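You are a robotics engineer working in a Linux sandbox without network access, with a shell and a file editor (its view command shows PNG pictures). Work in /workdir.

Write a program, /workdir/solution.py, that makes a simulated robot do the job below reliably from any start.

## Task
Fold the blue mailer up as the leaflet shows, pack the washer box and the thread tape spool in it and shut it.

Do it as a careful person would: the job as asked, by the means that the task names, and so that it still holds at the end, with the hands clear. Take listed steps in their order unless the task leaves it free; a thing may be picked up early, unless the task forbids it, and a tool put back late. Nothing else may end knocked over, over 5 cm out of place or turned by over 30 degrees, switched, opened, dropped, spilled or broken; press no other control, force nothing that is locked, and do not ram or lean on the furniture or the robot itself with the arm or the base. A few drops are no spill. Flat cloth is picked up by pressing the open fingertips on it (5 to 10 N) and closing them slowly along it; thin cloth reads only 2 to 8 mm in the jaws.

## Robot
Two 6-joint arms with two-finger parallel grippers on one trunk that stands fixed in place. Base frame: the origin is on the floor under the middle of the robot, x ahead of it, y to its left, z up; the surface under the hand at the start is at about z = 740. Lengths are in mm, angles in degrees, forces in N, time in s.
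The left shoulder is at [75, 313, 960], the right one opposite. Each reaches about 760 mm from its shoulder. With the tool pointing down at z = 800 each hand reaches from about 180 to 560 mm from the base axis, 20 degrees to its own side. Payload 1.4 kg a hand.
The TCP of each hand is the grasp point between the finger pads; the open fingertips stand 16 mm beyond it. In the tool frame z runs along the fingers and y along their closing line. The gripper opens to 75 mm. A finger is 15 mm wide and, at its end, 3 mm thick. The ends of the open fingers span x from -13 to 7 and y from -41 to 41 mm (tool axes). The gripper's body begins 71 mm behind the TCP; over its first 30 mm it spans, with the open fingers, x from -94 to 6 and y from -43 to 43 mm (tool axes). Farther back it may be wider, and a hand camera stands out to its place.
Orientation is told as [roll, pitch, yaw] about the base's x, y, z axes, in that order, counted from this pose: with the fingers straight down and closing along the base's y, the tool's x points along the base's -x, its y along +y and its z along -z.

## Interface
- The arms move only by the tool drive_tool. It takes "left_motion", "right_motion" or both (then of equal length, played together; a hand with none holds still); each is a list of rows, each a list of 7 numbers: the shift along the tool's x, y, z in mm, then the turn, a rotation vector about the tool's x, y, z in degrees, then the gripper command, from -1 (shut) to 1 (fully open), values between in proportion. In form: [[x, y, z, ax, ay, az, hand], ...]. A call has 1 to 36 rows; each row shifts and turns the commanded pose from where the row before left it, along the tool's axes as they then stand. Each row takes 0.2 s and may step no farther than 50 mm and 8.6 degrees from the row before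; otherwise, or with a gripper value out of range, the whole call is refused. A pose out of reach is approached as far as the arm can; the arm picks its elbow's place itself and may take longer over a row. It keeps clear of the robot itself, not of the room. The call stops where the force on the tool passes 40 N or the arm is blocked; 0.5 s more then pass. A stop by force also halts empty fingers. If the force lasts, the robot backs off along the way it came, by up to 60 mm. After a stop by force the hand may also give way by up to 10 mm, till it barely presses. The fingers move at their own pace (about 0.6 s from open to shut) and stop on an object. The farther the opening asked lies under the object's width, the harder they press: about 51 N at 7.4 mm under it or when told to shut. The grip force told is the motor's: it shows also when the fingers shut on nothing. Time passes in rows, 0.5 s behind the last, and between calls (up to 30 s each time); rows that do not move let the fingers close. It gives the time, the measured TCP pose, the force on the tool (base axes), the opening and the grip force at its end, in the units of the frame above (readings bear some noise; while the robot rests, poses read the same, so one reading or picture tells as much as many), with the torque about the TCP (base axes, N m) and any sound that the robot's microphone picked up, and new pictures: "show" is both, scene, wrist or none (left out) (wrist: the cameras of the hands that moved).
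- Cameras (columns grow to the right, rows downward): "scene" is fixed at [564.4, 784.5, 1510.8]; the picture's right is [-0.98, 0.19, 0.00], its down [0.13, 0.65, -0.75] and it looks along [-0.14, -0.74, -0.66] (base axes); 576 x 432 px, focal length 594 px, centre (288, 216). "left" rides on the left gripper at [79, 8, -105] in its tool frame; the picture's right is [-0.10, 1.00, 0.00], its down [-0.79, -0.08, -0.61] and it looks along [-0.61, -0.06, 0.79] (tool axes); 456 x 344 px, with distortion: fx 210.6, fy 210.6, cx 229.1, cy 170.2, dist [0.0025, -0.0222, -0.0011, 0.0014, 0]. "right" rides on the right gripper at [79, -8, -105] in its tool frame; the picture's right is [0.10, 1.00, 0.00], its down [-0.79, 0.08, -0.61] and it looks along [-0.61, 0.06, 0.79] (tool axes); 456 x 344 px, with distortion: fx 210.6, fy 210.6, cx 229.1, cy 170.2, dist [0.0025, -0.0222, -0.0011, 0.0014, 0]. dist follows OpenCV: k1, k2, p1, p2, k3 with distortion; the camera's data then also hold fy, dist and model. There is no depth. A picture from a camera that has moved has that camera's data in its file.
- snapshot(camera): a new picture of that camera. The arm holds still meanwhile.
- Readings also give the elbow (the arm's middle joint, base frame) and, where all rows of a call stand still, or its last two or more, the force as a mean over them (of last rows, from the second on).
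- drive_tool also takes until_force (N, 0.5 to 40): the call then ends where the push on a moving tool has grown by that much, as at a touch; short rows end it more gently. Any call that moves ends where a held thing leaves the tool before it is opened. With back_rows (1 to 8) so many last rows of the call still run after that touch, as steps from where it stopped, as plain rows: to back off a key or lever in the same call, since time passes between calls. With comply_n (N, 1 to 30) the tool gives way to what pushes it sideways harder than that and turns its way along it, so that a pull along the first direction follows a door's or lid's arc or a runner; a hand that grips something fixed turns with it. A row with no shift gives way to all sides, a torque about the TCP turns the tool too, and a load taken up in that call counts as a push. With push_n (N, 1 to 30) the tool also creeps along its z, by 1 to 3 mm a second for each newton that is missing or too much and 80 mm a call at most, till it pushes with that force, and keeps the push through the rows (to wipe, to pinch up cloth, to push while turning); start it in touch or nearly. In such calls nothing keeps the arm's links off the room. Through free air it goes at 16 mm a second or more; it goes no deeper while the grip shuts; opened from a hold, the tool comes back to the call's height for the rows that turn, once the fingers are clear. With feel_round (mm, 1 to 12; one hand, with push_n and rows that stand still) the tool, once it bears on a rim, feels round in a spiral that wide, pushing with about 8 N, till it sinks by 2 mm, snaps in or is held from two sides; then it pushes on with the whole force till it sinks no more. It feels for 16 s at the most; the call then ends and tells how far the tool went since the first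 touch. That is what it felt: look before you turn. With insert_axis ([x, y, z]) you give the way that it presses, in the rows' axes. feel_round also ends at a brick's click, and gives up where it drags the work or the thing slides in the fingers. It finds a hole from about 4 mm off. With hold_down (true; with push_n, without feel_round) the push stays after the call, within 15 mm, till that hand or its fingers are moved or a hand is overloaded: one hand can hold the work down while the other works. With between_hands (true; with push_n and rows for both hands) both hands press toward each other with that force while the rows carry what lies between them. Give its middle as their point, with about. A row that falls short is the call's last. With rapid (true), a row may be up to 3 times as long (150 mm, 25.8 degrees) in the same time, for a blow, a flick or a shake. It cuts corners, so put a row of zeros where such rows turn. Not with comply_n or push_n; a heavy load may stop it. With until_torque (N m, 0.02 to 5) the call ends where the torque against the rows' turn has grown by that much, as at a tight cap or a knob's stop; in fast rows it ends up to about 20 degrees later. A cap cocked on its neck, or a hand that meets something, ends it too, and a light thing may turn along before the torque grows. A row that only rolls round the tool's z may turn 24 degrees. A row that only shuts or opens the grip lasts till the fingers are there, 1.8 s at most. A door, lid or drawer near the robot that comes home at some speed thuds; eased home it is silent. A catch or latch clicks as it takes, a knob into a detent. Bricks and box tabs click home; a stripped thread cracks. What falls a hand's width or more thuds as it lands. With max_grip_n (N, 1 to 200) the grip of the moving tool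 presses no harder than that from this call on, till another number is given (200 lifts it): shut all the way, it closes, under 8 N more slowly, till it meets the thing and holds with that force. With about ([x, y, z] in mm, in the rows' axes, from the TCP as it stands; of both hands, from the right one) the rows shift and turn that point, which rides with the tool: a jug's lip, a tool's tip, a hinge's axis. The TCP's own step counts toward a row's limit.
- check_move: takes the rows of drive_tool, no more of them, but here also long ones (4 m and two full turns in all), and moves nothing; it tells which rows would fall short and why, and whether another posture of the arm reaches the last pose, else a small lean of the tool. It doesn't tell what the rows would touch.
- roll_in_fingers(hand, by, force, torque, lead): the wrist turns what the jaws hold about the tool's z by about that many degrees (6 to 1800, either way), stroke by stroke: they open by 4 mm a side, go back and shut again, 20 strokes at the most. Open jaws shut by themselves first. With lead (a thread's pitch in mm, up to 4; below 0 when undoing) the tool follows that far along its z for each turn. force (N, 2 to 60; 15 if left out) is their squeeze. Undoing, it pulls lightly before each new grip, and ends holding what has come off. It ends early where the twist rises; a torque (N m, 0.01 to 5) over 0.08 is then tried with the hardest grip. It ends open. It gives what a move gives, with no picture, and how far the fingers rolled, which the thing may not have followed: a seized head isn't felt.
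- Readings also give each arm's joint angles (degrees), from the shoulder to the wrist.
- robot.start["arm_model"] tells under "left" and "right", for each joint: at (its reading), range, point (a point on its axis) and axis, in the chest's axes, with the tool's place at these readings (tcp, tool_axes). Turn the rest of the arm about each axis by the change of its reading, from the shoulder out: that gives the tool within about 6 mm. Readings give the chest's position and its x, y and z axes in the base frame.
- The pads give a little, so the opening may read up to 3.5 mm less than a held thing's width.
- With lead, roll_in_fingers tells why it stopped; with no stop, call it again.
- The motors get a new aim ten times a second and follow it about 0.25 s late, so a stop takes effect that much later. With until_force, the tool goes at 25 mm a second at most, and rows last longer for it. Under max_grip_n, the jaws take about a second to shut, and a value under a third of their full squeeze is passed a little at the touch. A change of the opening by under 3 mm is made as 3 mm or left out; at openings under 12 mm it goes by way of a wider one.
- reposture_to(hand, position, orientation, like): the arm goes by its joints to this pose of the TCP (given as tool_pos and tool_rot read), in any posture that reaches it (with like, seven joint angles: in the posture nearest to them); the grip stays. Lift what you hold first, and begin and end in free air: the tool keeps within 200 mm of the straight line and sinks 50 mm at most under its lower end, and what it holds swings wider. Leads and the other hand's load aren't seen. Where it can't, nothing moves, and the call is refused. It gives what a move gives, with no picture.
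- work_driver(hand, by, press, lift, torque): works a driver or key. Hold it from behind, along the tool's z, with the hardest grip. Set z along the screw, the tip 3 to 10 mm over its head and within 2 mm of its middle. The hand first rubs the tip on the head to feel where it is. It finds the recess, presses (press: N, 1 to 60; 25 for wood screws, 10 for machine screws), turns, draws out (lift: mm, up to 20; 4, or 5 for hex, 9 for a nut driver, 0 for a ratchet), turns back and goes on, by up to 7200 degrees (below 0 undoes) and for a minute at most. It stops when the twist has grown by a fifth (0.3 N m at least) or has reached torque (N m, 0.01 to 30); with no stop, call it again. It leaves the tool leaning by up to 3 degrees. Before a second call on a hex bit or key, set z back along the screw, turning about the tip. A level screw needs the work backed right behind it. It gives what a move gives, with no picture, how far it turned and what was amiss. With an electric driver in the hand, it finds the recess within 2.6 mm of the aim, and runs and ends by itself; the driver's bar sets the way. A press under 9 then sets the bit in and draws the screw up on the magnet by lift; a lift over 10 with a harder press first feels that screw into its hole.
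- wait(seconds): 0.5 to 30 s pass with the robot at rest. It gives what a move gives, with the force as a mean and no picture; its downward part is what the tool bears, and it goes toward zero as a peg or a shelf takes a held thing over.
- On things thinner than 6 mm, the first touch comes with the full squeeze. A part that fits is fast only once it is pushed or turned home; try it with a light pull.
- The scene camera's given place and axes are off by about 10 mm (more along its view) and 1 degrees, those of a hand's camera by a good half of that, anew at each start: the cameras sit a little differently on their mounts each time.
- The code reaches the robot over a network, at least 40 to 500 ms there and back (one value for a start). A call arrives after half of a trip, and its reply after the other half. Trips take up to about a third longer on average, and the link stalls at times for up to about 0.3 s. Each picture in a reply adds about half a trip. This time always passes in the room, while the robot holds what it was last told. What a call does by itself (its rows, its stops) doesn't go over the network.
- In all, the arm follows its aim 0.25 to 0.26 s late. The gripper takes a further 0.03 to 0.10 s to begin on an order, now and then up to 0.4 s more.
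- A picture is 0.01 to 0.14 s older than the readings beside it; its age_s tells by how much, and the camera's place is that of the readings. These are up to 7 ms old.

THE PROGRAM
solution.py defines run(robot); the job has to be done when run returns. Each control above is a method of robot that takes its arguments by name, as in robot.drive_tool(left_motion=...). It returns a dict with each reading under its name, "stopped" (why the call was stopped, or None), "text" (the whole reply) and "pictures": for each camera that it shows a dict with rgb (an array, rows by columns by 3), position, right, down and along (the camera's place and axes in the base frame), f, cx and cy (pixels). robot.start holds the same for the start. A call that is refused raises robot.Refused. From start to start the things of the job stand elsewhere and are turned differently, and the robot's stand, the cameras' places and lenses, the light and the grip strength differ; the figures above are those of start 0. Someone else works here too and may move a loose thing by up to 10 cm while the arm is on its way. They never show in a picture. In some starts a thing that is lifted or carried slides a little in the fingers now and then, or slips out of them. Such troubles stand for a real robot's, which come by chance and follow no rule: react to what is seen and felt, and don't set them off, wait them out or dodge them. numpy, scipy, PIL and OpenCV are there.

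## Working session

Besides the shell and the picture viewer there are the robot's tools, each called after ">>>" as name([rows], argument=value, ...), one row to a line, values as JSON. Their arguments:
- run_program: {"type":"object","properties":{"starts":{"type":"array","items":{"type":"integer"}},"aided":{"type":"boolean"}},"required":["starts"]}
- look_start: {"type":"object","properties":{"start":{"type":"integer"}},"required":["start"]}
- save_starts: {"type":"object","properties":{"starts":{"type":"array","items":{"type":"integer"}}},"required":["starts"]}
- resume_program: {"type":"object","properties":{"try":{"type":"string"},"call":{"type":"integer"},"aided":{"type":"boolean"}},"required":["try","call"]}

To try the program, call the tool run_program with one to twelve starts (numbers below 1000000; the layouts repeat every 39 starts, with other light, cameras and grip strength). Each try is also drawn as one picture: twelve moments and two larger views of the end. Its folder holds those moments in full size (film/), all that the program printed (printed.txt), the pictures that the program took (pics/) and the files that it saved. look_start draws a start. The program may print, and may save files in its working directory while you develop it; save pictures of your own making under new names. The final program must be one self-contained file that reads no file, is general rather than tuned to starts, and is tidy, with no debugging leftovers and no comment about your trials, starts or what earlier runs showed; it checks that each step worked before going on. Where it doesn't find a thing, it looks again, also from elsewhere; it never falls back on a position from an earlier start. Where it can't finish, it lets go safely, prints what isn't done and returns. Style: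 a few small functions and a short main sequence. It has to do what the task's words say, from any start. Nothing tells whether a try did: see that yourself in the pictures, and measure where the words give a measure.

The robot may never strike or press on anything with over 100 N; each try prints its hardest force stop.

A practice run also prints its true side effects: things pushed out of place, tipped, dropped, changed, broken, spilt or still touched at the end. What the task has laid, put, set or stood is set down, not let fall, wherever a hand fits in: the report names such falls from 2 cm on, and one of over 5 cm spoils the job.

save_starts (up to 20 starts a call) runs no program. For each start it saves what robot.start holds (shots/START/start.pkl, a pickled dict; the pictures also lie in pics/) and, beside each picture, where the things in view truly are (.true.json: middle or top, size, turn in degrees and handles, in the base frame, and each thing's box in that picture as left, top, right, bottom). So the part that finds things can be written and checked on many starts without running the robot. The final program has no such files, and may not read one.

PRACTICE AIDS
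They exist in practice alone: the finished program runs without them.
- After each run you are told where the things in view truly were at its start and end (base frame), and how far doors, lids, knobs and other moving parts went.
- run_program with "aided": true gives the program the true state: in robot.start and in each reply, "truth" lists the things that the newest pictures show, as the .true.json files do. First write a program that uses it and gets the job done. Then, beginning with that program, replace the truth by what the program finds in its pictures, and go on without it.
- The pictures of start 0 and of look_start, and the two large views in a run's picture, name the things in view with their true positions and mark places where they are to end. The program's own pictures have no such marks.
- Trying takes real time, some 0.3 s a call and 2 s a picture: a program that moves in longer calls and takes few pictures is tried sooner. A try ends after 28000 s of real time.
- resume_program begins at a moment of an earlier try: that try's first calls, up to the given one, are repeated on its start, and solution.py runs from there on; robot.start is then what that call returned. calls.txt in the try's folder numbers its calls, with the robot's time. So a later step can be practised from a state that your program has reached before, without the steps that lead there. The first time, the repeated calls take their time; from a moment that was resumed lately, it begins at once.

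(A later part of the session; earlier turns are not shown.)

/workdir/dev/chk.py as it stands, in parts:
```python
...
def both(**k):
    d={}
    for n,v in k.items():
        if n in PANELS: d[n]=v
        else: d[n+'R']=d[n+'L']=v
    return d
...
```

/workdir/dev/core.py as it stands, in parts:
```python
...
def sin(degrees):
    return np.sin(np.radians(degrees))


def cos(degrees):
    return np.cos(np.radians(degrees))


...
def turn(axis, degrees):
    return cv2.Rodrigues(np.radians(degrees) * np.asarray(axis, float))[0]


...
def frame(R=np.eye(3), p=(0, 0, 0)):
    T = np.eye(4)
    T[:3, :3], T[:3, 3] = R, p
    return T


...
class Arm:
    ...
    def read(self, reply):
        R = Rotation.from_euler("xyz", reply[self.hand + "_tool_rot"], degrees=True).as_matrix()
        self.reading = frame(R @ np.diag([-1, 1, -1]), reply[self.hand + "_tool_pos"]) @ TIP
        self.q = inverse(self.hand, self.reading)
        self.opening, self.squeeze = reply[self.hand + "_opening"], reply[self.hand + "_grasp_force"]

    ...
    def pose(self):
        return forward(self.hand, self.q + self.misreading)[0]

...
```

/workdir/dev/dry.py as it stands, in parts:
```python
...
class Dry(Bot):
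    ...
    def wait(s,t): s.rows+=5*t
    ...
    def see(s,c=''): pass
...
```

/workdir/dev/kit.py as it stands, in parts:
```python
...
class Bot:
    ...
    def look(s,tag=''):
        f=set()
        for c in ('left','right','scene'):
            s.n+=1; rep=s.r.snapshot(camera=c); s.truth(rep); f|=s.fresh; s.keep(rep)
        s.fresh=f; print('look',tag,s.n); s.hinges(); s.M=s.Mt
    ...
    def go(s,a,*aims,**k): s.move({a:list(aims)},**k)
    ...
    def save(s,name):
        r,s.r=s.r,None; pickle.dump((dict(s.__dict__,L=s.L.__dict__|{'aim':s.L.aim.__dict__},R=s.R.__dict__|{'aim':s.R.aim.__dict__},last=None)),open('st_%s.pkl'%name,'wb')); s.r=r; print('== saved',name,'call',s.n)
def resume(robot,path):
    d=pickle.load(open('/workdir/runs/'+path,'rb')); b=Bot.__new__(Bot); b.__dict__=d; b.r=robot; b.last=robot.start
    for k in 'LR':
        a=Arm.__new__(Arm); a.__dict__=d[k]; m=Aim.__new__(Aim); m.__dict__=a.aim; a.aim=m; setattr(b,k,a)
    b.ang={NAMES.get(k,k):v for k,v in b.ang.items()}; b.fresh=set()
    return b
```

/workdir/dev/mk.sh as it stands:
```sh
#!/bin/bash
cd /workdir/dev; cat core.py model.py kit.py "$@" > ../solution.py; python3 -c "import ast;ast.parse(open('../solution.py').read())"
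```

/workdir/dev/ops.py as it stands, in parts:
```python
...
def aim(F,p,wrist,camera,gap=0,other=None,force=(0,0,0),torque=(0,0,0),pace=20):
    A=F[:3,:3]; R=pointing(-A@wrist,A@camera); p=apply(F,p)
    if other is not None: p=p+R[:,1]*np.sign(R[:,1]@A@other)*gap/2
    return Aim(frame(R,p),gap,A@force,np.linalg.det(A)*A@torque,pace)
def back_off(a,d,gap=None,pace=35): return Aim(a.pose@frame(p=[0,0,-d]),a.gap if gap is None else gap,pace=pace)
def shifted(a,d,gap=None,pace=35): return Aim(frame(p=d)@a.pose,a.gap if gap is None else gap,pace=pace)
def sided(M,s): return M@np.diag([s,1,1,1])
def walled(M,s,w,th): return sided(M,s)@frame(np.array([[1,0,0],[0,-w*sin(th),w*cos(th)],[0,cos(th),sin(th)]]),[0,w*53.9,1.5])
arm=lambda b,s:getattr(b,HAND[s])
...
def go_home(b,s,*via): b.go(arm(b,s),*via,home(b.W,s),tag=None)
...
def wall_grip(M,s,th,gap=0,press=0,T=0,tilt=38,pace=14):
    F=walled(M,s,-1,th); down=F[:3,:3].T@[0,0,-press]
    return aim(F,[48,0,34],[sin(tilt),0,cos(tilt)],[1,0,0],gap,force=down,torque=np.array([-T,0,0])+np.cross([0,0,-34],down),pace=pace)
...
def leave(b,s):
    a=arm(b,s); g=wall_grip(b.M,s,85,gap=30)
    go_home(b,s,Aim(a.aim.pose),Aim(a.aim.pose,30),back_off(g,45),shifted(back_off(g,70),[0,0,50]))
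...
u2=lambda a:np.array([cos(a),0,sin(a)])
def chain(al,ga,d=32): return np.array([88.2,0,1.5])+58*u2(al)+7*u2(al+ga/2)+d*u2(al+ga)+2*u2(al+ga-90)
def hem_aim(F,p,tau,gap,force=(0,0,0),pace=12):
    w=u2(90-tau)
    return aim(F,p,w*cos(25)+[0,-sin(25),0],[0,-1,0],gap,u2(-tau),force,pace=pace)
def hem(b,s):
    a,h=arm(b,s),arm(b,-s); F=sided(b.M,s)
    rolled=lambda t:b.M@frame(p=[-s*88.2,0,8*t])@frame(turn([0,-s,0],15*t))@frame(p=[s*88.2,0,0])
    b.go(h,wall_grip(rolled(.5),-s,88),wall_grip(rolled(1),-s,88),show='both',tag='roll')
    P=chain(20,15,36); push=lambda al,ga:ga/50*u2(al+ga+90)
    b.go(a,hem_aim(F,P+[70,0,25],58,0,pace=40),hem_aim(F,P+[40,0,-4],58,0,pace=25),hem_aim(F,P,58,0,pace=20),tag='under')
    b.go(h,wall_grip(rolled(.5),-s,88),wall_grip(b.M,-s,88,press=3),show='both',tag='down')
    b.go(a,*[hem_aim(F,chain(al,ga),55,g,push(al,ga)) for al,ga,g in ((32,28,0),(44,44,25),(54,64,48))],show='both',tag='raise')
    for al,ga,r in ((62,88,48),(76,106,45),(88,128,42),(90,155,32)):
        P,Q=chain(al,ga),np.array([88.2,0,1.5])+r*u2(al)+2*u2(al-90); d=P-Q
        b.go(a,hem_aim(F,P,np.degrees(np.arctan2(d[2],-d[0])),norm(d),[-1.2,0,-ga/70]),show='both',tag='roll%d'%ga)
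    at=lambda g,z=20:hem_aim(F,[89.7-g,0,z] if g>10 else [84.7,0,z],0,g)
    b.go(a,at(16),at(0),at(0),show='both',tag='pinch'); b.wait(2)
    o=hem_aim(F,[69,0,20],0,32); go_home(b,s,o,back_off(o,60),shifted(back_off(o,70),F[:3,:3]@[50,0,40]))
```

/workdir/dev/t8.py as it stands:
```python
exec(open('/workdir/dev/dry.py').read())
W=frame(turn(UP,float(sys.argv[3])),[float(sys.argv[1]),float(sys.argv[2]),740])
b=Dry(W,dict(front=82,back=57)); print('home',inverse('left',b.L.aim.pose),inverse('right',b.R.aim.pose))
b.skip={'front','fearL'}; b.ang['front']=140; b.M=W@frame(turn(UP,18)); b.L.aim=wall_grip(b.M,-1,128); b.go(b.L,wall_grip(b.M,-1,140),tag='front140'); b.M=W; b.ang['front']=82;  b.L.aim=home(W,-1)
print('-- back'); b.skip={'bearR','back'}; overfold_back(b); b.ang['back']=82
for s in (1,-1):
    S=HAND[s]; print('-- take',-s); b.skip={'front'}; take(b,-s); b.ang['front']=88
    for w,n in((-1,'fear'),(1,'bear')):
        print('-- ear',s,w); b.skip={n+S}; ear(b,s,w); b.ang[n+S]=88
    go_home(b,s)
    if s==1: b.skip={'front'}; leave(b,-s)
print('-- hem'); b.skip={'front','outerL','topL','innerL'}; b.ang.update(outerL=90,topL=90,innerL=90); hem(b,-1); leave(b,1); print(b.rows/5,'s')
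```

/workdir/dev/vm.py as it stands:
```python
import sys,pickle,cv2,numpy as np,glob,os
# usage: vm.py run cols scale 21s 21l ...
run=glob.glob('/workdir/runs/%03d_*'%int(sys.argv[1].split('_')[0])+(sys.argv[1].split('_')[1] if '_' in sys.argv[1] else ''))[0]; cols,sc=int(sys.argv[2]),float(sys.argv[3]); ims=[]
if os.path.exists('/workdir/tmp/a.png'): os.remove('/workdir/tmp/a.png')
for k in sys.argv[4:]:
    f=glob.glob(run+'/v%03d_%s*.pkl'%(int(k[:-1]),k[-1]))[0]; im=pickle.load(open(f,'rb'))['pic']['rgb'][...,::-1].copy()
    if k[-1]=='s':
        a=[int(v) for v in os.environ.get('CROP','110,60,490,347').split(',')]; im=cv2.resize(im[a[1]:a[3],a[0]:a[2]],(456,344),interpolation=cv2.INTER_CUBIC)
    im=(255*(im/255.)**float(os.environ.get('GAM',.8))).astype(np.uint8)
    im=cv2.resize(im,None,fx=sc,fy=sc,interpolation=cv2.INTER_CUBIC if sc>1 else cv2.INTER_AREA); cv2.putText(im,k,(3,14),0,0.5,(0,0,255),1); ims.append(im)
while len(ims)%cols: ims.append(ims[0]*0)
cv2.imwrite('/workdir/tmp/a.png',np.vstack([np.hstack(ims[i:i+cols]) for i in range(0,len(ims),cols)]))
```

>>> resume_program(try="027_start0", call=48, aided=true)

```text
start 0: the program ran to its end; ended at 234 s after 38 calls; force stops 0; side effects: none; picture: runs/028_start0/film.png
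truly, at the start (base frame, mm): blue mailer middle [364.0, 16.0, 741.0], turned -137.0 degrees; washer box middle [567.0, 229.0, 749.0], turned -178.0 degrees; blue mailer inside top [366.0, 13.0, 743.0], turned -137.0 degrees; thread tape spool middle [633.0, 96.0, 748.0], turned 35.0 degrees; blue mailer right outer wall middle [278.0, -65.0, 741.0], turned to -0.0 degrees (shut 90.0, open 0.0); blue mailer right wall top middle [254.0, -87.0, 741.0], turned to 0.0 degrees (shut 90.0, open 0.0); blue mailer right front ear middle [229.0, 1.0, 741.0], turned to -0.0 degrees (shut 90.0, open 0.0); blue mailer right inner wall middle [231.0, -109.0, 741.0], turned to 0.0 degrees (shut 90.0, open 0.0); blue mailer right back ear middle [340.0, -118.0, 741.0], turned to 0.0 degrees (shut 90.0, open 0.0); blue mailer front wall middle [307.0, 76.0, 741.0], turned to -0.0 degrees (shut 90.0, open 0.0); blue mailer back wall middle [421.0, -45.0, 741.0], turned to -0.0 degrees (shut 90.0, open 0.0); blue mailer right lid wing middle [405.0, -172.0, 741.0], turned to 0.0 degrees (shut 90.0, open 0.0); blue mailer lid middle [476.0, -104.0, 741.0], turned to -0.0 degrees (shut 90.0, open 0.0); blue mailer left front ear middle [387.0, 149.0, 741.0], turned to -0.0 degrees (shut 90.0, open 0.0); blue mailer left outer wall middle [449.0, 96.0, 741.0], turned to -0.0 degrees (shut 90.0, open 0.0); blue mailer left back ear middle [499.0, 30.0, 741.0], turned to 0.0 degrees (shut 90.0, open 0.0)
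truly, at the end (base frame, mm): blue mailer middle [406.0, -7.0, 741.0], turned -92.0 degrees; washer box middle [567.0, 229.0, 749.0], turned -178.0 degrees; blue mailer inside top [410.0, -7.0, 743.0], turned -92.0 degrees; thread tape spool middle [633.0, 96.0, 748.0], turned 35.0 degrees; blue mailer left inner wall middle [411.0, 134.0, 818.0], turned to 1.4 degrees (shut 90.0, open 0.0); blue mailer left wall top middle [411.0, 120.0, 790.0], turned to 11.9 degrees (shut 90.0, open 0.0); blue mailer right inner wall middle [399.0, -188.0, 744.0], turned to 1.3 degrees (shut 90.0, open 0.0); blue mailer right front ear middle [368.0, -91.0, 773.0], turned to 88.0 degrees (shut 90.0, open 0.0); blue mailer left front ear middle [374.0, 78.0, 773.0], turned to 92.9 degrees (shut 90.0, open 0.0); blue mailer right wall top middle [400.0, -157.0, 742.0], turned to 1.2 degrees (shut 90.0, open 0.0); blue mailer left outer wall middle [410.0, 100.0, 764.0], turned to 50.7 degrees (shut 90.0, open 0.0); blue mailer right lid wing middle [489.0, -108.0, 847.0], turned to 0.2 degrees (shut 90.0, open 0.0); blue mailer right outer wall middle [401.0, -124.0, 742.0], turned to 0.8 degrees (shut 90.0, open 0.0); blue mailer right back ear middle [442.0, -96.0, 775.0], turned to 83.3 degrees (shut 90.0, open 0.0); blue mailer left lid wing middle [497.0, 88.0, 847.0], turned to 0.0 degrees (shut 90.0, open 0.0); blue mailer left back ear middle [449.0, 80.0, 775.0], turned to 82.7 degrees (shut 90.0, open 0.0)
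truly, parts that move: blue mailer right outer wall turns from 90 (shut) to 0 (open) degrees: -0 at the start, -0 to 8.7 on the way, 0.8 at the end; blue mailer right wall top turns from 90 (shut) to 0 (open) degrees: 0 at the start, 0 to 1.3 on the way, 1.2 at the end; blue mailer right front ear turns from 90 (shut) to 0 (open) degrees: -0 at the start, -1.2 to 150.2 on the way, 88 at the end; blue mailer right inner wall turns from 90 (shut) to 0 (open) degrees: 0 at the start, 0 to 2.4 on the way, 1.3 at the end; blue mailer right back ear turns from 90 (shut) to 0 (open) degrees: 0 at the start, -3.5 to 142.7 on the way, 83.3 at the end; blue mailer front wall turns from 90 (shut) to 0 (open) degrees: -0 at the start, -0 to 88.1 on the way, 81 at the end; blue mailer back wall turns from 90 (shut) to 0 (open) degrees: -0 at the start, -0 to 137.2 on the way, 72.8 at the end; blue mailer right lid wing turns from 90 (shut) to 0 (open) degrees: 0 at the start, 0 to 0.2 on the way, 0.2 at the end
.2 -0.8  0.3] o 2.5 g 51.3
#62 ear l p [-59.4 -40.6  16.2] e [-3.1 -8.4 -3. ] r [-1.  1. -1.] F [ 0.9 -1.4  0.4] o 0.0 g 38.2
       back=73 bearR=84 fearL=158 fearR=88 front=87 [403.0, -4.0, 741.0] -91.0 0
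#65 ear l p [-59.   33.6  10.4] e [-2.7 -0.3 -4. ] r [-0.  1.  1.] F [0.  0.3 0.5] o 0.0 g 38.4
       back=73 bearL=141 bearR=84 fearL=93 fearR=88 front=87 [402.0, -4.0, 741.0] -91.0 0
look ears 71
       back=73 bearL=141? bearR=83 fearL=93 fearR=88 front=87 [402.0, -4.0, 741.0] -91.0 0
== saved ears call 71
#72 roll r p [ 61.6 -56.2  48.8] e [ 3.1 -1.1 -3.9] r [ 0. -1. -1.] F [ 1.1 -0.9  2.6] o 2.5 g 51.0
       back=73 bearL=141? bearR=83 fearL=93 fearR=88 front=87 outerR=9 [399.0, -6.0, 769.0] -90.0 14
#73 under l p [-179.5   -4.6   42.4] e [ 0.1 -4.6 -1.2] r [-1. -0.  0.] F [ 0.2 -0.4 -0.5] o 0.0 g 39.3
#74 down r p [ 49.6 -56.2  33.4] e [ 1.6 -1.1 -2.1] r [-0. -0. -0.] F [-0.1 -0.  -2.7] o 2.5 g 51.0
       back=73 bearL=83 bearR=83 fearL=93 fearR=88 front=88 innerL=8 outerL=24 topL=9 [400.0, -2.0, 742.0] -90.0 0
#75 raise l p [-125.4   -5.    62.4] e [-2.1 -5.  -2.5] r [-1.  0. -0.] F [ 3.1  1.1 -1.5] o 48.0 g 0.1
       back=73 bearL=84 bearR=83 fearL=93 fearR=88 front=88 innerL=5 outerL=76 topL=6 [401.0, -2.0, 741.0] -91.0 0
#76 roll88 l p [-104.4   -3.1   54.3] e [-4.8 -3.1 -5.8] r [-1.  1.  1.] F [ 2.7  0.  -1.3] o 42.0 g 0.1
       back=73 bearL=90 bearR=83 fearL=93 fearR=88 front=88 innerL=4 outerL=90 topL=6 [401.0, -2.0, 741.0] -91.0 0
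#77 roll106 l p [-101.3   10.3   58.2] e [-17.9  10.3   3.8] r [1. 2. 3.] F [  9.6   3.3 -11.4] o 41.8 g 0.1
       back=73 bearL=93 bearR=83 fearL=113 fearR=88 front=88 outerL=91 topL=9 [405.0, -7.0, 741.0] -93.0 0
#78 roll128 l p [-92.2  14.8  66.6] e [-17.9  14.8  22.1] r [3. 3. 2.] F [  6.    2.4 -11.4] o 34.2 g 0.1
       back=73 bearL=93 bearR=83 fearL=117 fearR=88 front=88 innerL=4 outerL=91 topL=16 [409.0, -12.0, 741.0] -95.0 0
#79 roll155 l p [-86.7  15.   66.2] e [-8.6 15.  33.1] r [4. 2. 1.] F [  5.5   5.4 -17. ] o 23.5 g 0.0
       back=73 bearL=93 bearR=83 fearL=114 fearR=88 front=88 innerL=5 outerL=91 topL=20 [409.0, -12.0, 741.0] -95.0 0
#80 pinch l p [-92.5   3.4  24.5] e [-7.8  3.4  4.5] r [1. 2. 0.] F [ 2.   0.7 -3.8] o 0.0 g 39.5
       back=73 bearL=93 bearR=83 fearL=106 fearR=88 front=88 innerL=11 outerL=91 topL=27 [409.0, -11.0, 741.0] -94.0 0
look hemL 86
       back=73? bearL=83 bearR=83 fearL=93 fearR=88 front=88? outerL=51 topL=12 [406.0, -7.0, 741.0] -92.0 0
== saved hemL call 86
```

```bash
cd /workdir/dev; head -9 ../runs/028_start0/printed.txt | cut -c1-150; CROP=170,110,430,306 python3 vm.py 28 4 .75 74l 75l 76l 77l 74r 75r 76r 77r 74s 75s 76s 78s || (ls ../runs/028_start0/*.pkl | xargs -n1 basename | tr '\n' ' ')
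```

```text
#49 take l p [-37.7 -60.8  37.2] e [0.  1.4 1.7] r [ 0. -0. -0.] F [ 0.6  0.2 -3.5] o 2.5 g 51.3
#50 ear r p [ 56.8 -39.3  15.5] e [ 0.5 -7.1 -3.7] r [-1. -1.  1.] F [-0.3 -0.7  0.7] o 0.0 g 39.5
       back=76 fearR=150 front=88 [401.0, 3.0, 741.0] -90.0 0
#53 ear r p [59.1 34.7  9.3] e [ 2.7  0.8 -5. ] r [-0. -1. -1.] F [-0.9  0.9 -0.3] o 0.0 g 39.1
       back=73 bearR=143 fearR=88 front=88 [401.0, 2.0, 741.0] -90.0 0
look earsR 60
       back=73? bearR=84 fearR=88 front=88? [400.0, 2.0, 741.0] -90.0 0
#61 take r p [ 50.9 -56.3  34.2] e [ 0.9 -1.2 -1.3] r [ 0. -0.  0.] F [ 1.2 -0.8  0.3] o 2.5 g 51.3
#62 ear l p [-59.4 -40.6  16.2] e [-3.1 -8.4 -3. ] r [-1.  1. -1.] F [ 0.9 -1.4  0.4] o 0.0 g 38.2
st_ears.pkl st_hemL.pkl v050_right.pkl v050_scene.pkl v053_right.pkl v053_scene.pkl v058_left.pkl v059_right.pkl v060_scene.pkl v062_left.pkl v062_scene.pkl v065_left.pkl v065_scene.pkl v069_left.pkl v070_right.pkl v071_scene.pkl v072_right.pkl v072_scene.pkl v074_right.pkl v074_scene.pkl v075_left.pkl v075_scene.pkl v076_left.pkl v076_scene.pkl v077_left.pkl v077_scene.pkl v078_left.pkl v078_scene.pkl v079_left.pkl v079_scene.pkl v080_left.pkl v080_scene.pkl v084_left.pkl v085_right.pkl v086_scene.pkl Traceback (most recent call last):
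  File "/workdir/dev/vm.py", line 6, in <module>
    f=glob.glob(run+'/v%03d_%s*.pkl'%(int(k[:-1]),k[-1]))[0]; im=pickle.load(open(f,'rb'))['pic']['rgb'][...,::-1].copy()
      ~~~~~~~~~~~~~~~~~~~~~~~~~~~~~~~~~~~~~~~~~~~~~~~~~~~^^^
IndexError: list index out of range
```

```bash
cd /workdir/dev; CROP=170,110,430,306 python3 vm.py 28 4 .75 74r 75l 76l 77l 74s 75s 76s 78s
```

```text
(no output)
```

View /workdir/tmp/a.png

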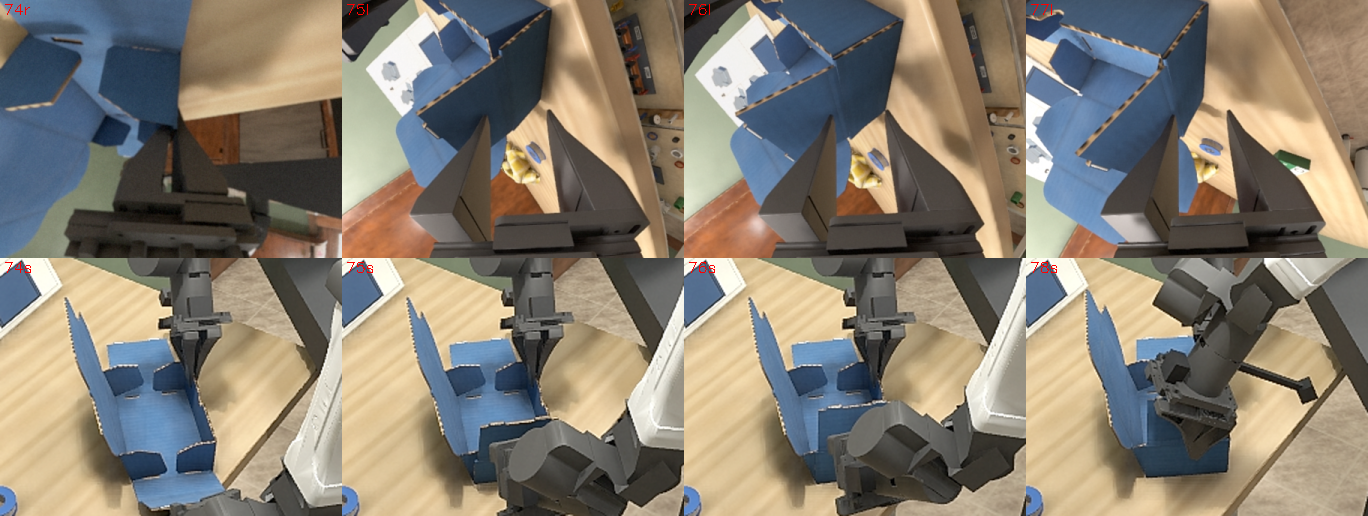

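```bash
cd /workdir/dev
python3 - <<'E'
s=open('ops.py').read()
a=s.index("    b.go(a,*[hem_aim(F,chain(al,ga),55"); e=s.index("    at=lambda g,z=20")
s=s[:a]+'''    b.go(a,*[hem_aim(F,chain(al,ga,42),55,g,al/80*u2(al+ga+90)) for al,ga,g in ((36,14,0),(52,15,20),(68,16,40),(84,20,54))],show='both',tag='raise')
    for ga,r,d in ((45,50,40),(70,48,40),(100,45,39),(130,40,37),(155,30,34)):
        P,Q=chain(90,ga,d),np.array([90,0,r]); d=P-Q
        b.go(a,hem_aim(F,P,np.degrees(np.arctan2(d[2],-d[0])),norm(d),[-1.2,0,-ga/70]),show='both',tag='roll%d'%ga)
'''+s[e:]
s=s.replace("P=chain(20,15,36)","P=chain(20,15,40)").replace("show='both',tag='roll')","tag='roll')").replace("show='both',tag='down')","tag='down')")
open('ops.py','w').write(s)
E
cat > e16.py <<'E'
def run(robot):
    b=resume(robot,'028_start0/st_ears.pkl'); L,R=b.L,b.R
    hem(b,-1); print(b.last['text']); leave(b,1); b.look('hemL'); b.save('hemL')
E
./mk.sh ops.py e16.py; python3 t8.py 400 0 -90 | tail -12
```

```text
under   l 
down    r 
raise   l 
roll45  l tip:fearL=3@1.0
roll70  l tip:fearL=2@0.8
roll100 l tip:fearL=1@0.5
roll130 l tip:fearL=1@0.7 other=56@1.0
roll155 l tip:fearL=2@1.0 tip:bearL=3@1.0
pinch   l tip:fearL=0@2.0 tip:bearL=0@2.0 fing:fearL=0@2.0
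-       l 
-       r 
108.2 s
```

>>> resume_program(try="028_start0", call=71, aided=true)

```text
start 0: the program ran to its end; ended at 235 s after 16 calls; force stops 0; side effects: none; picture: runs/029_start0/film.png
truly, at the start (base frame, mm): blue mailer middle [364.0, 16.0, 741.0], turned -137.0 degrees; washer box middle [567.0, 229.0, 749.0], turned -178.0 degrees; blue mailer inside top [366.0, 13.0, 743.0], turned -137.0 degrees; thread tape spool middle [633.0, 96.0, 748.0], turned 35.0 degrees; blue mailer right outer wall middle [278.0, -65.0, 741.0], turned to -0.0 degrees (shut 90.0, open 0.0); blue mailer right wall top middle [254.0, -87.0, 741.0], turned to 0.0 degrees (shut 90.0, open 0.0); blue mailer right front ear middle [229.0, 1.0, 741.0], turned to -0.0 degrees (shut 90.0, open 0.0); blue mailer right inner wall middle [231.0, -109.0, 741.0], turned to 0.0 degrees (shut 90.0, open 0.0); blue mailer right back ear middle [340.0, -118.0, 741.0], turned to 0.0 degrees (shut 90.0, open 0.0); blue mailer front wall middle [307.0, 76.0, 741.0], turned to -0.0 degrees (shut 90.0, open 0.0); blue mailer back wall middle [421.0, -45.0, 741.0], turned to -0.0 degrees (shut 90.0, open 0.0); blue mailer right lid wing middle [405.0, -172.0, 741.0], turned to 0.0 degrees (shut 90.0, open 0.0); blue mailer lid middle [476.0, -104.0, 741.0], turned to -0.0 degrees (shut 90.0, open 0.0); blue mailer left front ear middle [387.0, 149.0, 741.0], turned to -0.0 degrees (shut 90.0, open 0.0); blue mailer left outer wall middle [449.0, 96.0, 741.0], turned to -0.0 degrees (shut 90.0, open 0.0); blue mailer left back ear middle [499.0, 30.0, 741.0], turned to 0.0 degrees (shut 90.0, open 0.0)
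truly, at the end (base frame, mm): blue mailer middle [401.0, -1.0, 741.0], turned -91.0 degrees; washer box middle [567.0, 229.0, 749.0], turned -178.0 degrees; blue mailer inside top [405.0, -1.0, 743.0], turned -91.0 degrees; thread tape spool middle [633.0, 96.0, 748.0], turned 35.0 degrees; blue mailer left wall top middle [402.0, 124.0, 790.0], turned to 31.4 degrees (shut 90.0, open 0.0); blue mailer left inner wall middle [402.0, 100.0, 809.0], turned to 64.6 degrees (shut 90.0, open 0.0); blue mailer right inner wall middle [399.0, -183.0, 744.0], turned to 1.3 degrees (shut 90.0, open 0.0); blue mailer left front ear middle [367.0, 83.0, 773.0], turned to 92.3 degrees (shut 90.0, open 0.0); blue mailer left outer wall middle [402.0, 105.0, 764.0], turned to 51.0 degrees (shut 90.0, open 0.0); blue mailer right front ear middle [365.0, -87.0, 773.0], turned to 88.0 degrees (shut 90.0, open 0.0); blue mailer right wall top middle [399.0, -151.0, 742.0], turned to 1.2 degrees (shut 90.0, open 0.0); blue mailer right lid wing middle [485.0, -100.0, 848.0], turned to 0.2 degrees (shut 90.0, open 0.0); blue mailer left lid wing middle [487.0, 96.0, 848.0], turned to 0.0 degrees (shut 90.0, open 0.0); blue mailer right outer wall middle [400.0, -119.0, 742.0], turned to 0.8 degrees (shut 90.0, open 0.0); blue mailer left back ear middle [441.0, 86.0, 775.0], turned to 82.7 degrees (shut 90.0, open 0.0); blue mailer right back ear middle [439.0, -89.0, 775.0], turned to 83.3 degrees (shut 90.0, open 0.0)
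truly, parts that move: blue mailer right outer wall turns from 90 (shut) to 0 (open) degrees: -0 at the start, -0 to 8.7 on the way, 0.8 at the end; blue mailer right wall top turns from 90 (shut) to 0 (open) degrees: 0 at the start, 0 to 3 on the way, 1.2 at the end; blue mailer right front ear turns from 90 (shut) to 0 (open) degrees: -0 at the start, -1.1 to 150.2 on the way, 88 at the end; blue mailer right inner wall turns from 90 (shut) to 0 (open) degrees: 0 at the start, 0 to 2.4 on the way, 1.3 at the end; blue mailer right back ear turns from 90 (shut) to 0 (open) degrees: 0 at the start, 0 to 142.7 on the way, 83.3 at the end; blue mailer front wall turns from 90 (shut) to 0 (open) degrees: -0 at the start, -0 to 88.2 on the way, 88.2 at the end; blue mailer back wall turns from 90 (shut) to 0 (open) degrees: -0 at the start, -0 to 76 on the way, 73.9 at the end; blue mailer right lid wing turns from 90 (shut) to 0 (open) degrees: 0 at the start, 0 to 0.2 on the way, 0.2 at the end
 r [-0. -0. -0.] F [-0.1 -0.1 -3.1] o 2.5 g 51.0
#75 raise l p [-101.1   -4.2   82.7] e [-0.  -4.2 -2.6] r [-0. -0.  0.] F [ 0.6 -0.5 -0.9] o 54.0 g 0.0
       back=73 bearL=89 bearR=83 fearL=93 fearR=88 front=88 innerL=6 outerL=89 topL=7 [401.0, -1.0, 742.0] -90.0 0
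#76 roll45 l p [-76.6  -3.5  69. ] e [-2.3 -3.5 -3.9] r [-1. -0.  0.] F [ 2.9  0.7 -1.8] o 54.0 g 0.0
       back=73 bearL=93 bearR=83 fearL=93 fearR=88 front=88 innerL=13 outerL=90 topL=32 [401.0, -2.0, 741.0] -91.0 0
#77 roll70 l p [-68.9  -0.3  66.1] e [-0.3 -0.3  1.7] r [ 0. -1.  0.] F [ 1.9  0.2 -2.7] o 54.0 g 0.1
       back=73 bearL=96 bearR=83 fearL=94 fearR=88 front=88 innerL=12 outerL=90 topL=54 [402.0, -2.0, 741.0] -91.0 0
#78 roll100 l p [-65.1   0.2  54.2] e [1.9 0.2 2.1] r [ 0. -1.  0.] F [ 1.1  0.2 -2.4] o 48.0 g 0.1
       back=73 bearL=100 bearR=83 fearL=94 fearR=88 front=88 innerL=31 outerL=90 topL=65 [402.0, -2.0, 741.0] -91.0 0
#79 roll130 l p [-68.    0.5  45.2] e [3.1 0.5 5.1] r [ 0. -1. -0.] F [ 0.9  0.8 -3.4] o 37.5 g 0.5
       back=73 bearL=96 bearR=83 fearL=94 fearR=88 front=88 innerL=68 outerL=90 topL=55 [402.0, -2.0, 741.0] -91.0 0
#80 roll155 l p [-74.2   1.5  43. ] e [ 3.4  1.5 12.5] r [ 1. -0. -0.] F [  2.9   3.4 -10.5] o 25.5 g 4.8
       back=73 bearL=94 bearR=83 fearL=97 fearR=88 front=88 innerL=92 outerL=91 topL=48 [402.0, -3.0, 741.0] -91.0 0
#81 pinch l p [-81.1   2.7  42.1] e [ 3.6  2.7 22.1] r [ 1. -1.  0.] F [  1.9   5.1 -12. ] o 15.8 g 44.7
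       back=73 bearL=89 bearR=83 fearL=93 fearR=88 front=88 innerL=114 outerL=90 topL=43 [402.0, -3.0, 741.0] -91.0 0
time_s: 229.1
left_tool_pos: [344.7, 193.7, 902.2]
left_tool_rot: [-40.3, -12.3, 5.9]
left_contact_force: [3.8, 0.3, -1.3]
left_ft_torque: [0.08, -0.02, 0.06]
left_opening: 75.0
left_grasp_force: 0.0
left_joint angles: [-0.5, 5.3, 0.0, 125.9, 32.0, 51.1, 6.9]
left_elbow: [104.9, 300.0, 1222.8]
right_tool_pos: [346.0, -58.7, 785.6]
right_tool_rot: [-2.9, -36.7, 91.7]
right_contact_force: [-2.6, -2.7, 5.2]
right_ft_torque: [-0.06, -0.03, 0.08]
right_opening: 2.5
right_grasp_force: 51.0
right_joint angles: [32.4, 24.9, 0.0, 126.5, 5.1, 60.8, -52.2]
right_elbow: [170.9, -230.0, 1199.0]
left joints allow a turn about the tool's z of: [130.0, -120.0]
chest position: [-0.2, 0.0, 960.1]
chest axes: [[1.0, 0.0, 0.0001], [0.0, 1.0, 0.0], [-0.0001, 0.0, 1.0]]
look hemL 87
       back=73? bearL=83 bearR=83 fearL=92 fearR=88 front=88? innerL=65 outerL=51 topL=31 [401.0, -1.0, 741.0] -91.0 0
== saved hemL call 87
```

```bash
cd /workdir/dev; CROP=190,130,390,281 python3 vm.py 29 3 1 78l 79l 80l 81l 81s 87s
```

```text
(no output)
```

View /workdir/tmp/a.png

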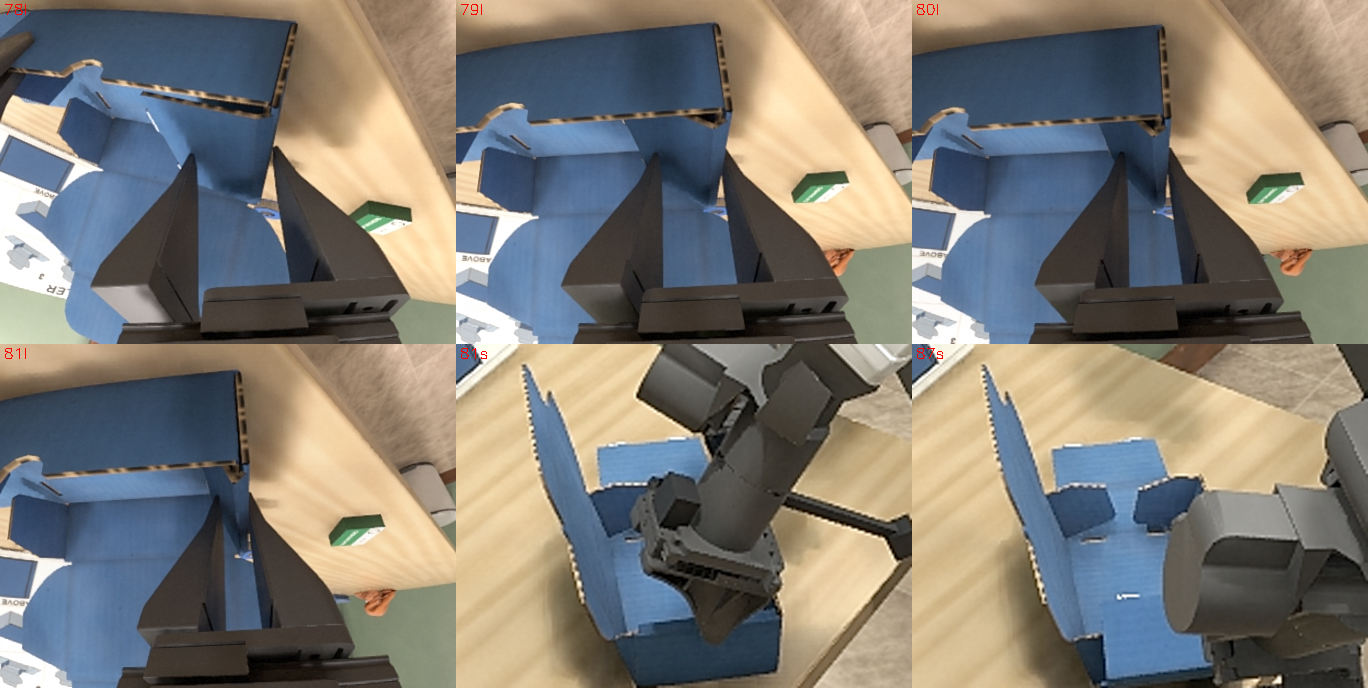

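```bash
cd /workdir/dev
python3 - <<'E'
s=open('ops.py').read()
a=s.index("def hem_aim")
s=s[:a]+'''def hem_aim(F,p,tau,gap,force=(0,0,0),pace=12,lean=32):
    w=u2(90-tau)
    return aim(F,p,w*cos(lean)+[0,-sin(lean),0],[0,-1,0],gap,u2(-tau),force,pace=pace)
def roll(b,s,stages,**k):
    F=sided(b.M,s)
    for ga,r,d in stages:
        P,Q=chain(90,ga,d),np.array([90,0,r]); d=P-Q
        b.go(arm(b,s),hem_aim(F,P,np.degrees(np.arctan2(d[2],-d[0])),norm(d),[-1.2*(ga<90),0,-ga/50]),tag='roll%d'%ga,**k)
def raise_side(b,s):
    a,h=arm(b,s),arm(b,-s); F=sided(b.M,s)
    rolled=lambda t:b.M@frame(p=[-s*88.2,0,8*t])@frame(turn([0,-s,0],15*t))@frame(p=[s*88.2,0,0])
    b.go(h,wall_grip(rolled(.5),-s,88),wall_grip(rolled(1),-s,88),tag=None)
    P=chain(20,15,40)
    b.go(a,hem_aim(F,P+[70,0,25],58,0,pace=40),hem_aim(F,P+[40,0,-4],58,0,pace=25),hem_aim(F,P,58,0,pace=20),tag=None)
    b.go(h,wall_grip(rolled(.5),-s,88),wall_grip(b.M,-s,88,press=3),tag=None)
    b.go(a,*[hem_aim(F,chain(al,ga,42),55,g,al/80*u2(al+ga+90)) for al,ga,g in ((36,14,0),(52,15,20),(68,16,40),(84,20,54))],tag='raise')
def lid_aim(M,s,th,gap,out=0,pace=20): return aim(walled(M,s,1,th),[62+out,0,112+out/3],[sin(70),0,cos(70)],[0,0,1],gap,pace=pace)
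def steady_lid(b,s):
    b.go(arm(b,s),lid_aim(b.M,s,88,70,out=95,pace=40),lid_aim(b.M,s,80,70,out=80),lid_aim(b.M,s,80,70),lid_aim(b.M,s,84,8),lid_aim(b.M,s,92,8),show='both',tag='lid')
def hem_pinch(b,s):
    a=arm(b,s); F=sided(b.M,s)
    at=lambda g,z=22,f=0:hem_aim(F,[89.7-g,0,z] if g>10 else [84.7,0,z],0,g,[0,0,-f])
    b.go(a,at(16),show='both',tag='p16'); b.go(a,at(0),at(0),show='both',tag='pinch'); b.wait(2); b.see('left')
    o=hem_aim(F,[69,0,20],0,32); go_home(b,s,o,back_off(o,60),shifted(back_off(o,70),F[:3,:3]@[50,0,40]))
'''
open('ops.py','w').write(s)
E
cat > e17.py <<'E'
def run(robot):
    b=resume(robot,'028_start0/st_ears.pkl'); seq(b)
def seq(b):
    raise_side(b,-1); roll(b,-1,((45,50,40),(70,48,40),(100,45,39))); b.ang.update(outerL=90,topL=65,innerL=35); b.save('half')
    leave(b,1); steady_lid(b,1); b.ang['back']=92
    roll(b,-1,((115,42,38),(130,38,37),(145,33,36),(160,28,34)),show='both'); hem_pinch(b,-1)
    go_home(b,1,lid_aim(b.M,1,84,50),lid_aim(b.M,1,84,50,out=80),lid_aim(b.M,1,88,50,out=95)); b.look('hemL'); b.save('hemL')
E
cat > t9.py <<'E'
exec(open('/workdir/dev/dry.py').read()); exec(open('e17.py').read())
b=Dry(W,both(front=88,back=73,fear=90,bear=84)); b.skip={'front','outerL','topL','innerL','fearL','bearL'}; b.R.aim=wall_grip(W,1,88); seq(b)
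E
python3 t9.py; ./mk.sh ops.py e17.py
```

```text
-       r 
-       l 
-       r 
raise   l 
roll45  l 
roll70  l 
roll100 l 
-       r 
lid     r fing:wingR=0@4.0 J6=7@5.0
roll115 l 
roll130 l 
roll145 l 
roll160 l 
p16     l 
pinch   l 
-       l body=59@2.5
-       r J6=7@0.5 tip:wingR=1@1.6 fing:wingR=1@1.4
```

>>> resume_program(try="028_start0", call=71, aided=true)

```text
start 0: the program ran to its end; ended at 248 s after 22 calls; force stops 0; side effects: none; picture: runs/030_start0/film.png
truly, at the start (base frame, mm): blue mailer middle [364.0, 16.0, 741.0], turned -137.0 degrees; washer box middle [567.0, 229.0, 749.0], turned -178.0 degrees; blue mailer inside top [366.0, 13.0, 743.0], turned -137.0 degrees; thread tape spool middle [633.0, 96.0, 748.0], turned 35.0 degrees; blue mailer right outer wall middle [278.0, -65.0, 741.0], turned to -0.0 degrees (shut 90.0, open 0.0); blue mailer right wall top middle [254.0, -87.0, 741.0], turned to 0.0 degrees (shut 90.0, open 0.0); blue mailer right front ear middle [229.0, 1.0, 741.0], turned to -0.0 degrees (shut 90.0, open 0.0); blue mailer right inner wall middle [231.0, -109.0, 741.0], turned to 0.0 degrees (shut 90.0, open 0.0); blue mailer right back ear middle [340.0, -118.0, 741.0], turned to 0.0 degrees (shut 90.0, open 0.0); blue mailer front wall middle [307.0, 76.0, 741.0], turned to -0.0 degrees (shut 90.0, open 0.0); blue mailer back wall middle [421.0, -45.0, 741.0], turned to -0.0 degrees (shut 90.0, open 0.0); blue mailer right lid wing middle [405.0, -172.0, 741.0], turned to 0.0 degrees (shut 90.0, open 0.0); blue mailer lid middle [476.0, -104.0, 741.0], turned to -0.0 degrees (shut 90.0, open 0.0); blue mailer left front ear middle [387.0, 149.0, 741.0], turned to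 -0.0 degrees (shut 90.0, open 0.0); blue mailer left outer wall middle [449.0, 96.0, 741.0], turned to -0.0 degrees (shut 90.0, open 0.0); blue mailer left back ear middle [499.0, 30.0, 741.0], turned to 0.0 degrees (shut 90.0, open 0.0)
truly, at the end (base frame, mm): blue mailer middle [380.0, 8.0, 741.0], turned -90.0 degrees; washer box middle [567.0, 229.0, 749.0], turned -178.0 degrees; blue mailer inside top [384.0, 8.0, 743.0], turned -90.0 degrees; thread tape spool middle [633.0, 96.0, 748.0], turned 35.0 degrees; blue mailer left wall top middle [380.0, 132.0, 791.0], turned to 44.5 degrees (shut 90.0, open 0.0); blue mailer left inner wall middle [380.0, 105.0, 805.0], turned to 61.4 degrees (shut 90.0, open 0.0); blue mailer left lid wing middle [454.0, 106.0, 851.0], turned to 0.0 degrees (shut 90.0, open 0.0); blue mailer left outer wall middle [380.0, 114.0, 764.0], turned to 51.9 degrees (shut 90.0, open 0.0); blue mailer left front ear middle [345.0, 94.0, 773.0], turned to 88.0 degrees (shut 90.0, open 0.0); blue mailer right lid wing middle [453.0, -90.0, 851.0], turned to 0.4 degrees (shut 90.0, open 0.0); blue mailer right inner wall middle [379.0, -174.0, 744.0], turned to 1.2 degrees (shut 90.0, open 0.0); blue mailer left back ear middle [416.0, 96.0, 773.0], turned to 82.7 degrees (shut 90.0, open 0.0); blue mailer right wall top middle [379.0, -142.0, 742.0], turned to 1.2 degrees (shut 90.0, open 0.0); blue mailer right front ear middle [345.0, -78.0, 773.0], turned to 87.5 degrees (shut 90.0, open 0.0); blue mailer right outer wall middle [380.0, -109.0, 742.0], turned to 0.7 degrees (shut 90.0, open 0.0); blue mailer right back ear middle [416.0, -80.0, 773.0], turned to 83.0 degrees (shut 90.0, open 0.0)
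truly, parts that move: blue mailer right outer wall turns from 90 (shut) to 0 (open) degrees: -0 at the start, -0 to 8.9 on the way, 0.7 at the end; blue mailer right wall top turns from 90 (shut) to 0 (open) degrees: 0 at the start, 0 to 3 on the way, 1.2 at the end; blue mailer right front ear turns from 90 (shut) to 0 (open) degrees: -0 at the start, -0 to 88.1 on the way, 87.5 at the end; blue mailer right inner wall turns from 90 (shut) to 0 (open) degrees: 0 at the start, 0 to 2.3 on the way, 1.2 at the end; blue mailer right back ear turns from 90 (shut) to 0 (open) degrees: 0 at the start, 0 to 83.4 on the way, 83 at the end; blue mailer front wall turns from 90 (shut) to 0 (open) degrees: -0 at the start, -0 to 88.1 on the way, 82.1 at the end; blue mailer back wall turns from 90 (shut) to 0 (open) degrees: -0 at the start, -0 to 90.9 on the way, 81 at the end; blue mailer right lid wing turns from 90 (shut) to 0 (open) degrees: 0 at the start, 0 to 0.4 on the way, 0.4 at the end
#75 raise l p [-100.6   -2.9   84.1] e [ 0.4 -2.9 -1.1] r [-1. -0.  0.] F [ 0.6 -0.1 -0.2] o 54.0 g 0.0
#76 roll45 l p [-77.7  -1.   69.8] e [-3.4 -1.  -3. ] r [-1.  0.  1.] F [ 2.8  0.4 -1.6] o 54.0 g 0.1
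#77 roll70 l p [-69.6   1.2  66.9] e [-1.   1.2  2.5] r [ 0. -0.  1.] F [ 2.1  0.3 -2.5] o 54.0 g 0.0
#78 roll100 l p [-68.    0.8  52.9] e [-1.   0.8  0.8] r [ 0. -0.  0.] F [ 0.2 -0.2 -2.2] o 48.0 g 0.0
== saved half call 78
#80 lid r p [ 62.6  50.3 110.1] e [ 0.6  0.3 -3.4] r [-1. -0. -0.] F [ 0.4 -0.9 -0.1] o 7.2 g 0.5
       back=90 bearL=90 bearR=83 fearL=93 fearR=88? front=81 innerL=35 outerL=90 topL=66 [401.0, -3.0, 741.0] -92.0 0
#81 roll115 l p [-67.7   0.1  46.5] e [0.8 0.1 1. ] r [-0. -1.  0.] F [-0.2  0.3 -2.2] o 43.2 g 0.3
       back=90 bearL=90 bearR=83 fearL=93 fearR=88? front=81 innerL=40 outerL=90 topL=74 [401.0, -3.0, 741.0] -92.0 0
#82 roll130 l p [-68.1  -0.4  41.8] e [ 3.  -0.4  2.7] r [ 0. -1.  0.] F [-0.1  0.7 -4. ] o 35.5 g 0.5
       back=90 bearL=90 bearR=83 fearL=93 fearR=88? front=82 innerL=48 outerL=89 topL=81 [400.0, -4.0, 741.0] -92.0 0
#83 roll145 l p [-70.1  -0.1  35.3] e [ 4.5 -0.1  2.2] r [ 0. -1.  0.] F [-0.1  1.  -4.5] o 29.8 g 1.2
       back=90 bearL=90 bearR=83 fearL=92 fearR=88? front=82 innerL=64 outerL=90 topL=80 [400.0, -5.0, 741.0] -92.0 0
#84 roll160 l p [-78.7  -4.1  26.3] e [ 0.2 -4.1 -2.5] r [-1. -0. -0.] F [-0.5 -0.  -2.3] o 20.5 g 1.0
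       back=87 bearL=89 bearR=83 fearL=89 fearR=88? front=82 innerL=84 outerL=89 topL=79 [396.0, -3.0, 742.0] -93.0 0
#85 p16 l p [-76.9  -0.7  25.5] e [ 4.8 -0.7  3.5] r [-0. -1. -0.] F [-0.8  0.7 -0.4] o 16.2 g 8.4
       back=88 bearL=89 bearR=83 fearL=89 fearR=88? front=82 innerL=90 outerL=89 topL=79 [399.0, -5.0, 741.0] -93.0 0
#86 pinch l p [-79.    1.4  27. ] e [5.7 1.4 5. ] r [ 0. -1. -0.] F [-0.5  0.9 -1.7] o 8.5 g 51.1
       back=91 bearL=90 bearR=83 fearL=90 fearR=88? front=82 innerL=110 outerL=90 topL=71 [403.0, -8.0, 744.0] -92.0 1
       back=91 bearL=90 bearR=83 fearL=90 fearR=88? front=82 innerL=110 outerL=90 topL=71 [403.0, -8.0, 744.0] -92.0 1
look hemL 93
       back=91? bearL=83 bearR=83 fearL=88 fearR=88 front=82? innerL=61 outerL=52 topL=44 [380.0, 8.0, 741.0] -90.0 0
== saved hemL call 93
```

```bash
cd /workdir/dev
cat > e18.py <<'E'
def run(robot):
    b=resume(robot,'030_start0/st_half.pkl'); L=b.L; F=sided(b.M,-1)
    leave(b,1); steady_lid(b,1)
    roll(b,-1,((115,42,38),(130,38,37),(145,33,36),(160,30,32))); b.save('p')
    at=lambda g,z=22,f=0:hem_aim(F,[89.7-g,0,z] if g>10 else [84.7,0,z],0,g,[0,0,-f])
    b.go(L,at(14,28,4),show='wrist',tag='p14')
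    b.go(L,at(0,28,6),at(0,28,6),show='wrist',tag='light',max_grip_n=10)
    for f in (12,18,24,30):
        b.go(L,at(0,26,f),show='wrist',tag='f%d'%f)
        if L.pose()[2,3]<752: break
    print(b.last['text'][:200])
    b.go(L,at(0,18,0),at(30,18),show='both',tag='open')
E
./mk.sh ops.py e18.py
```

```text
(no output)
```

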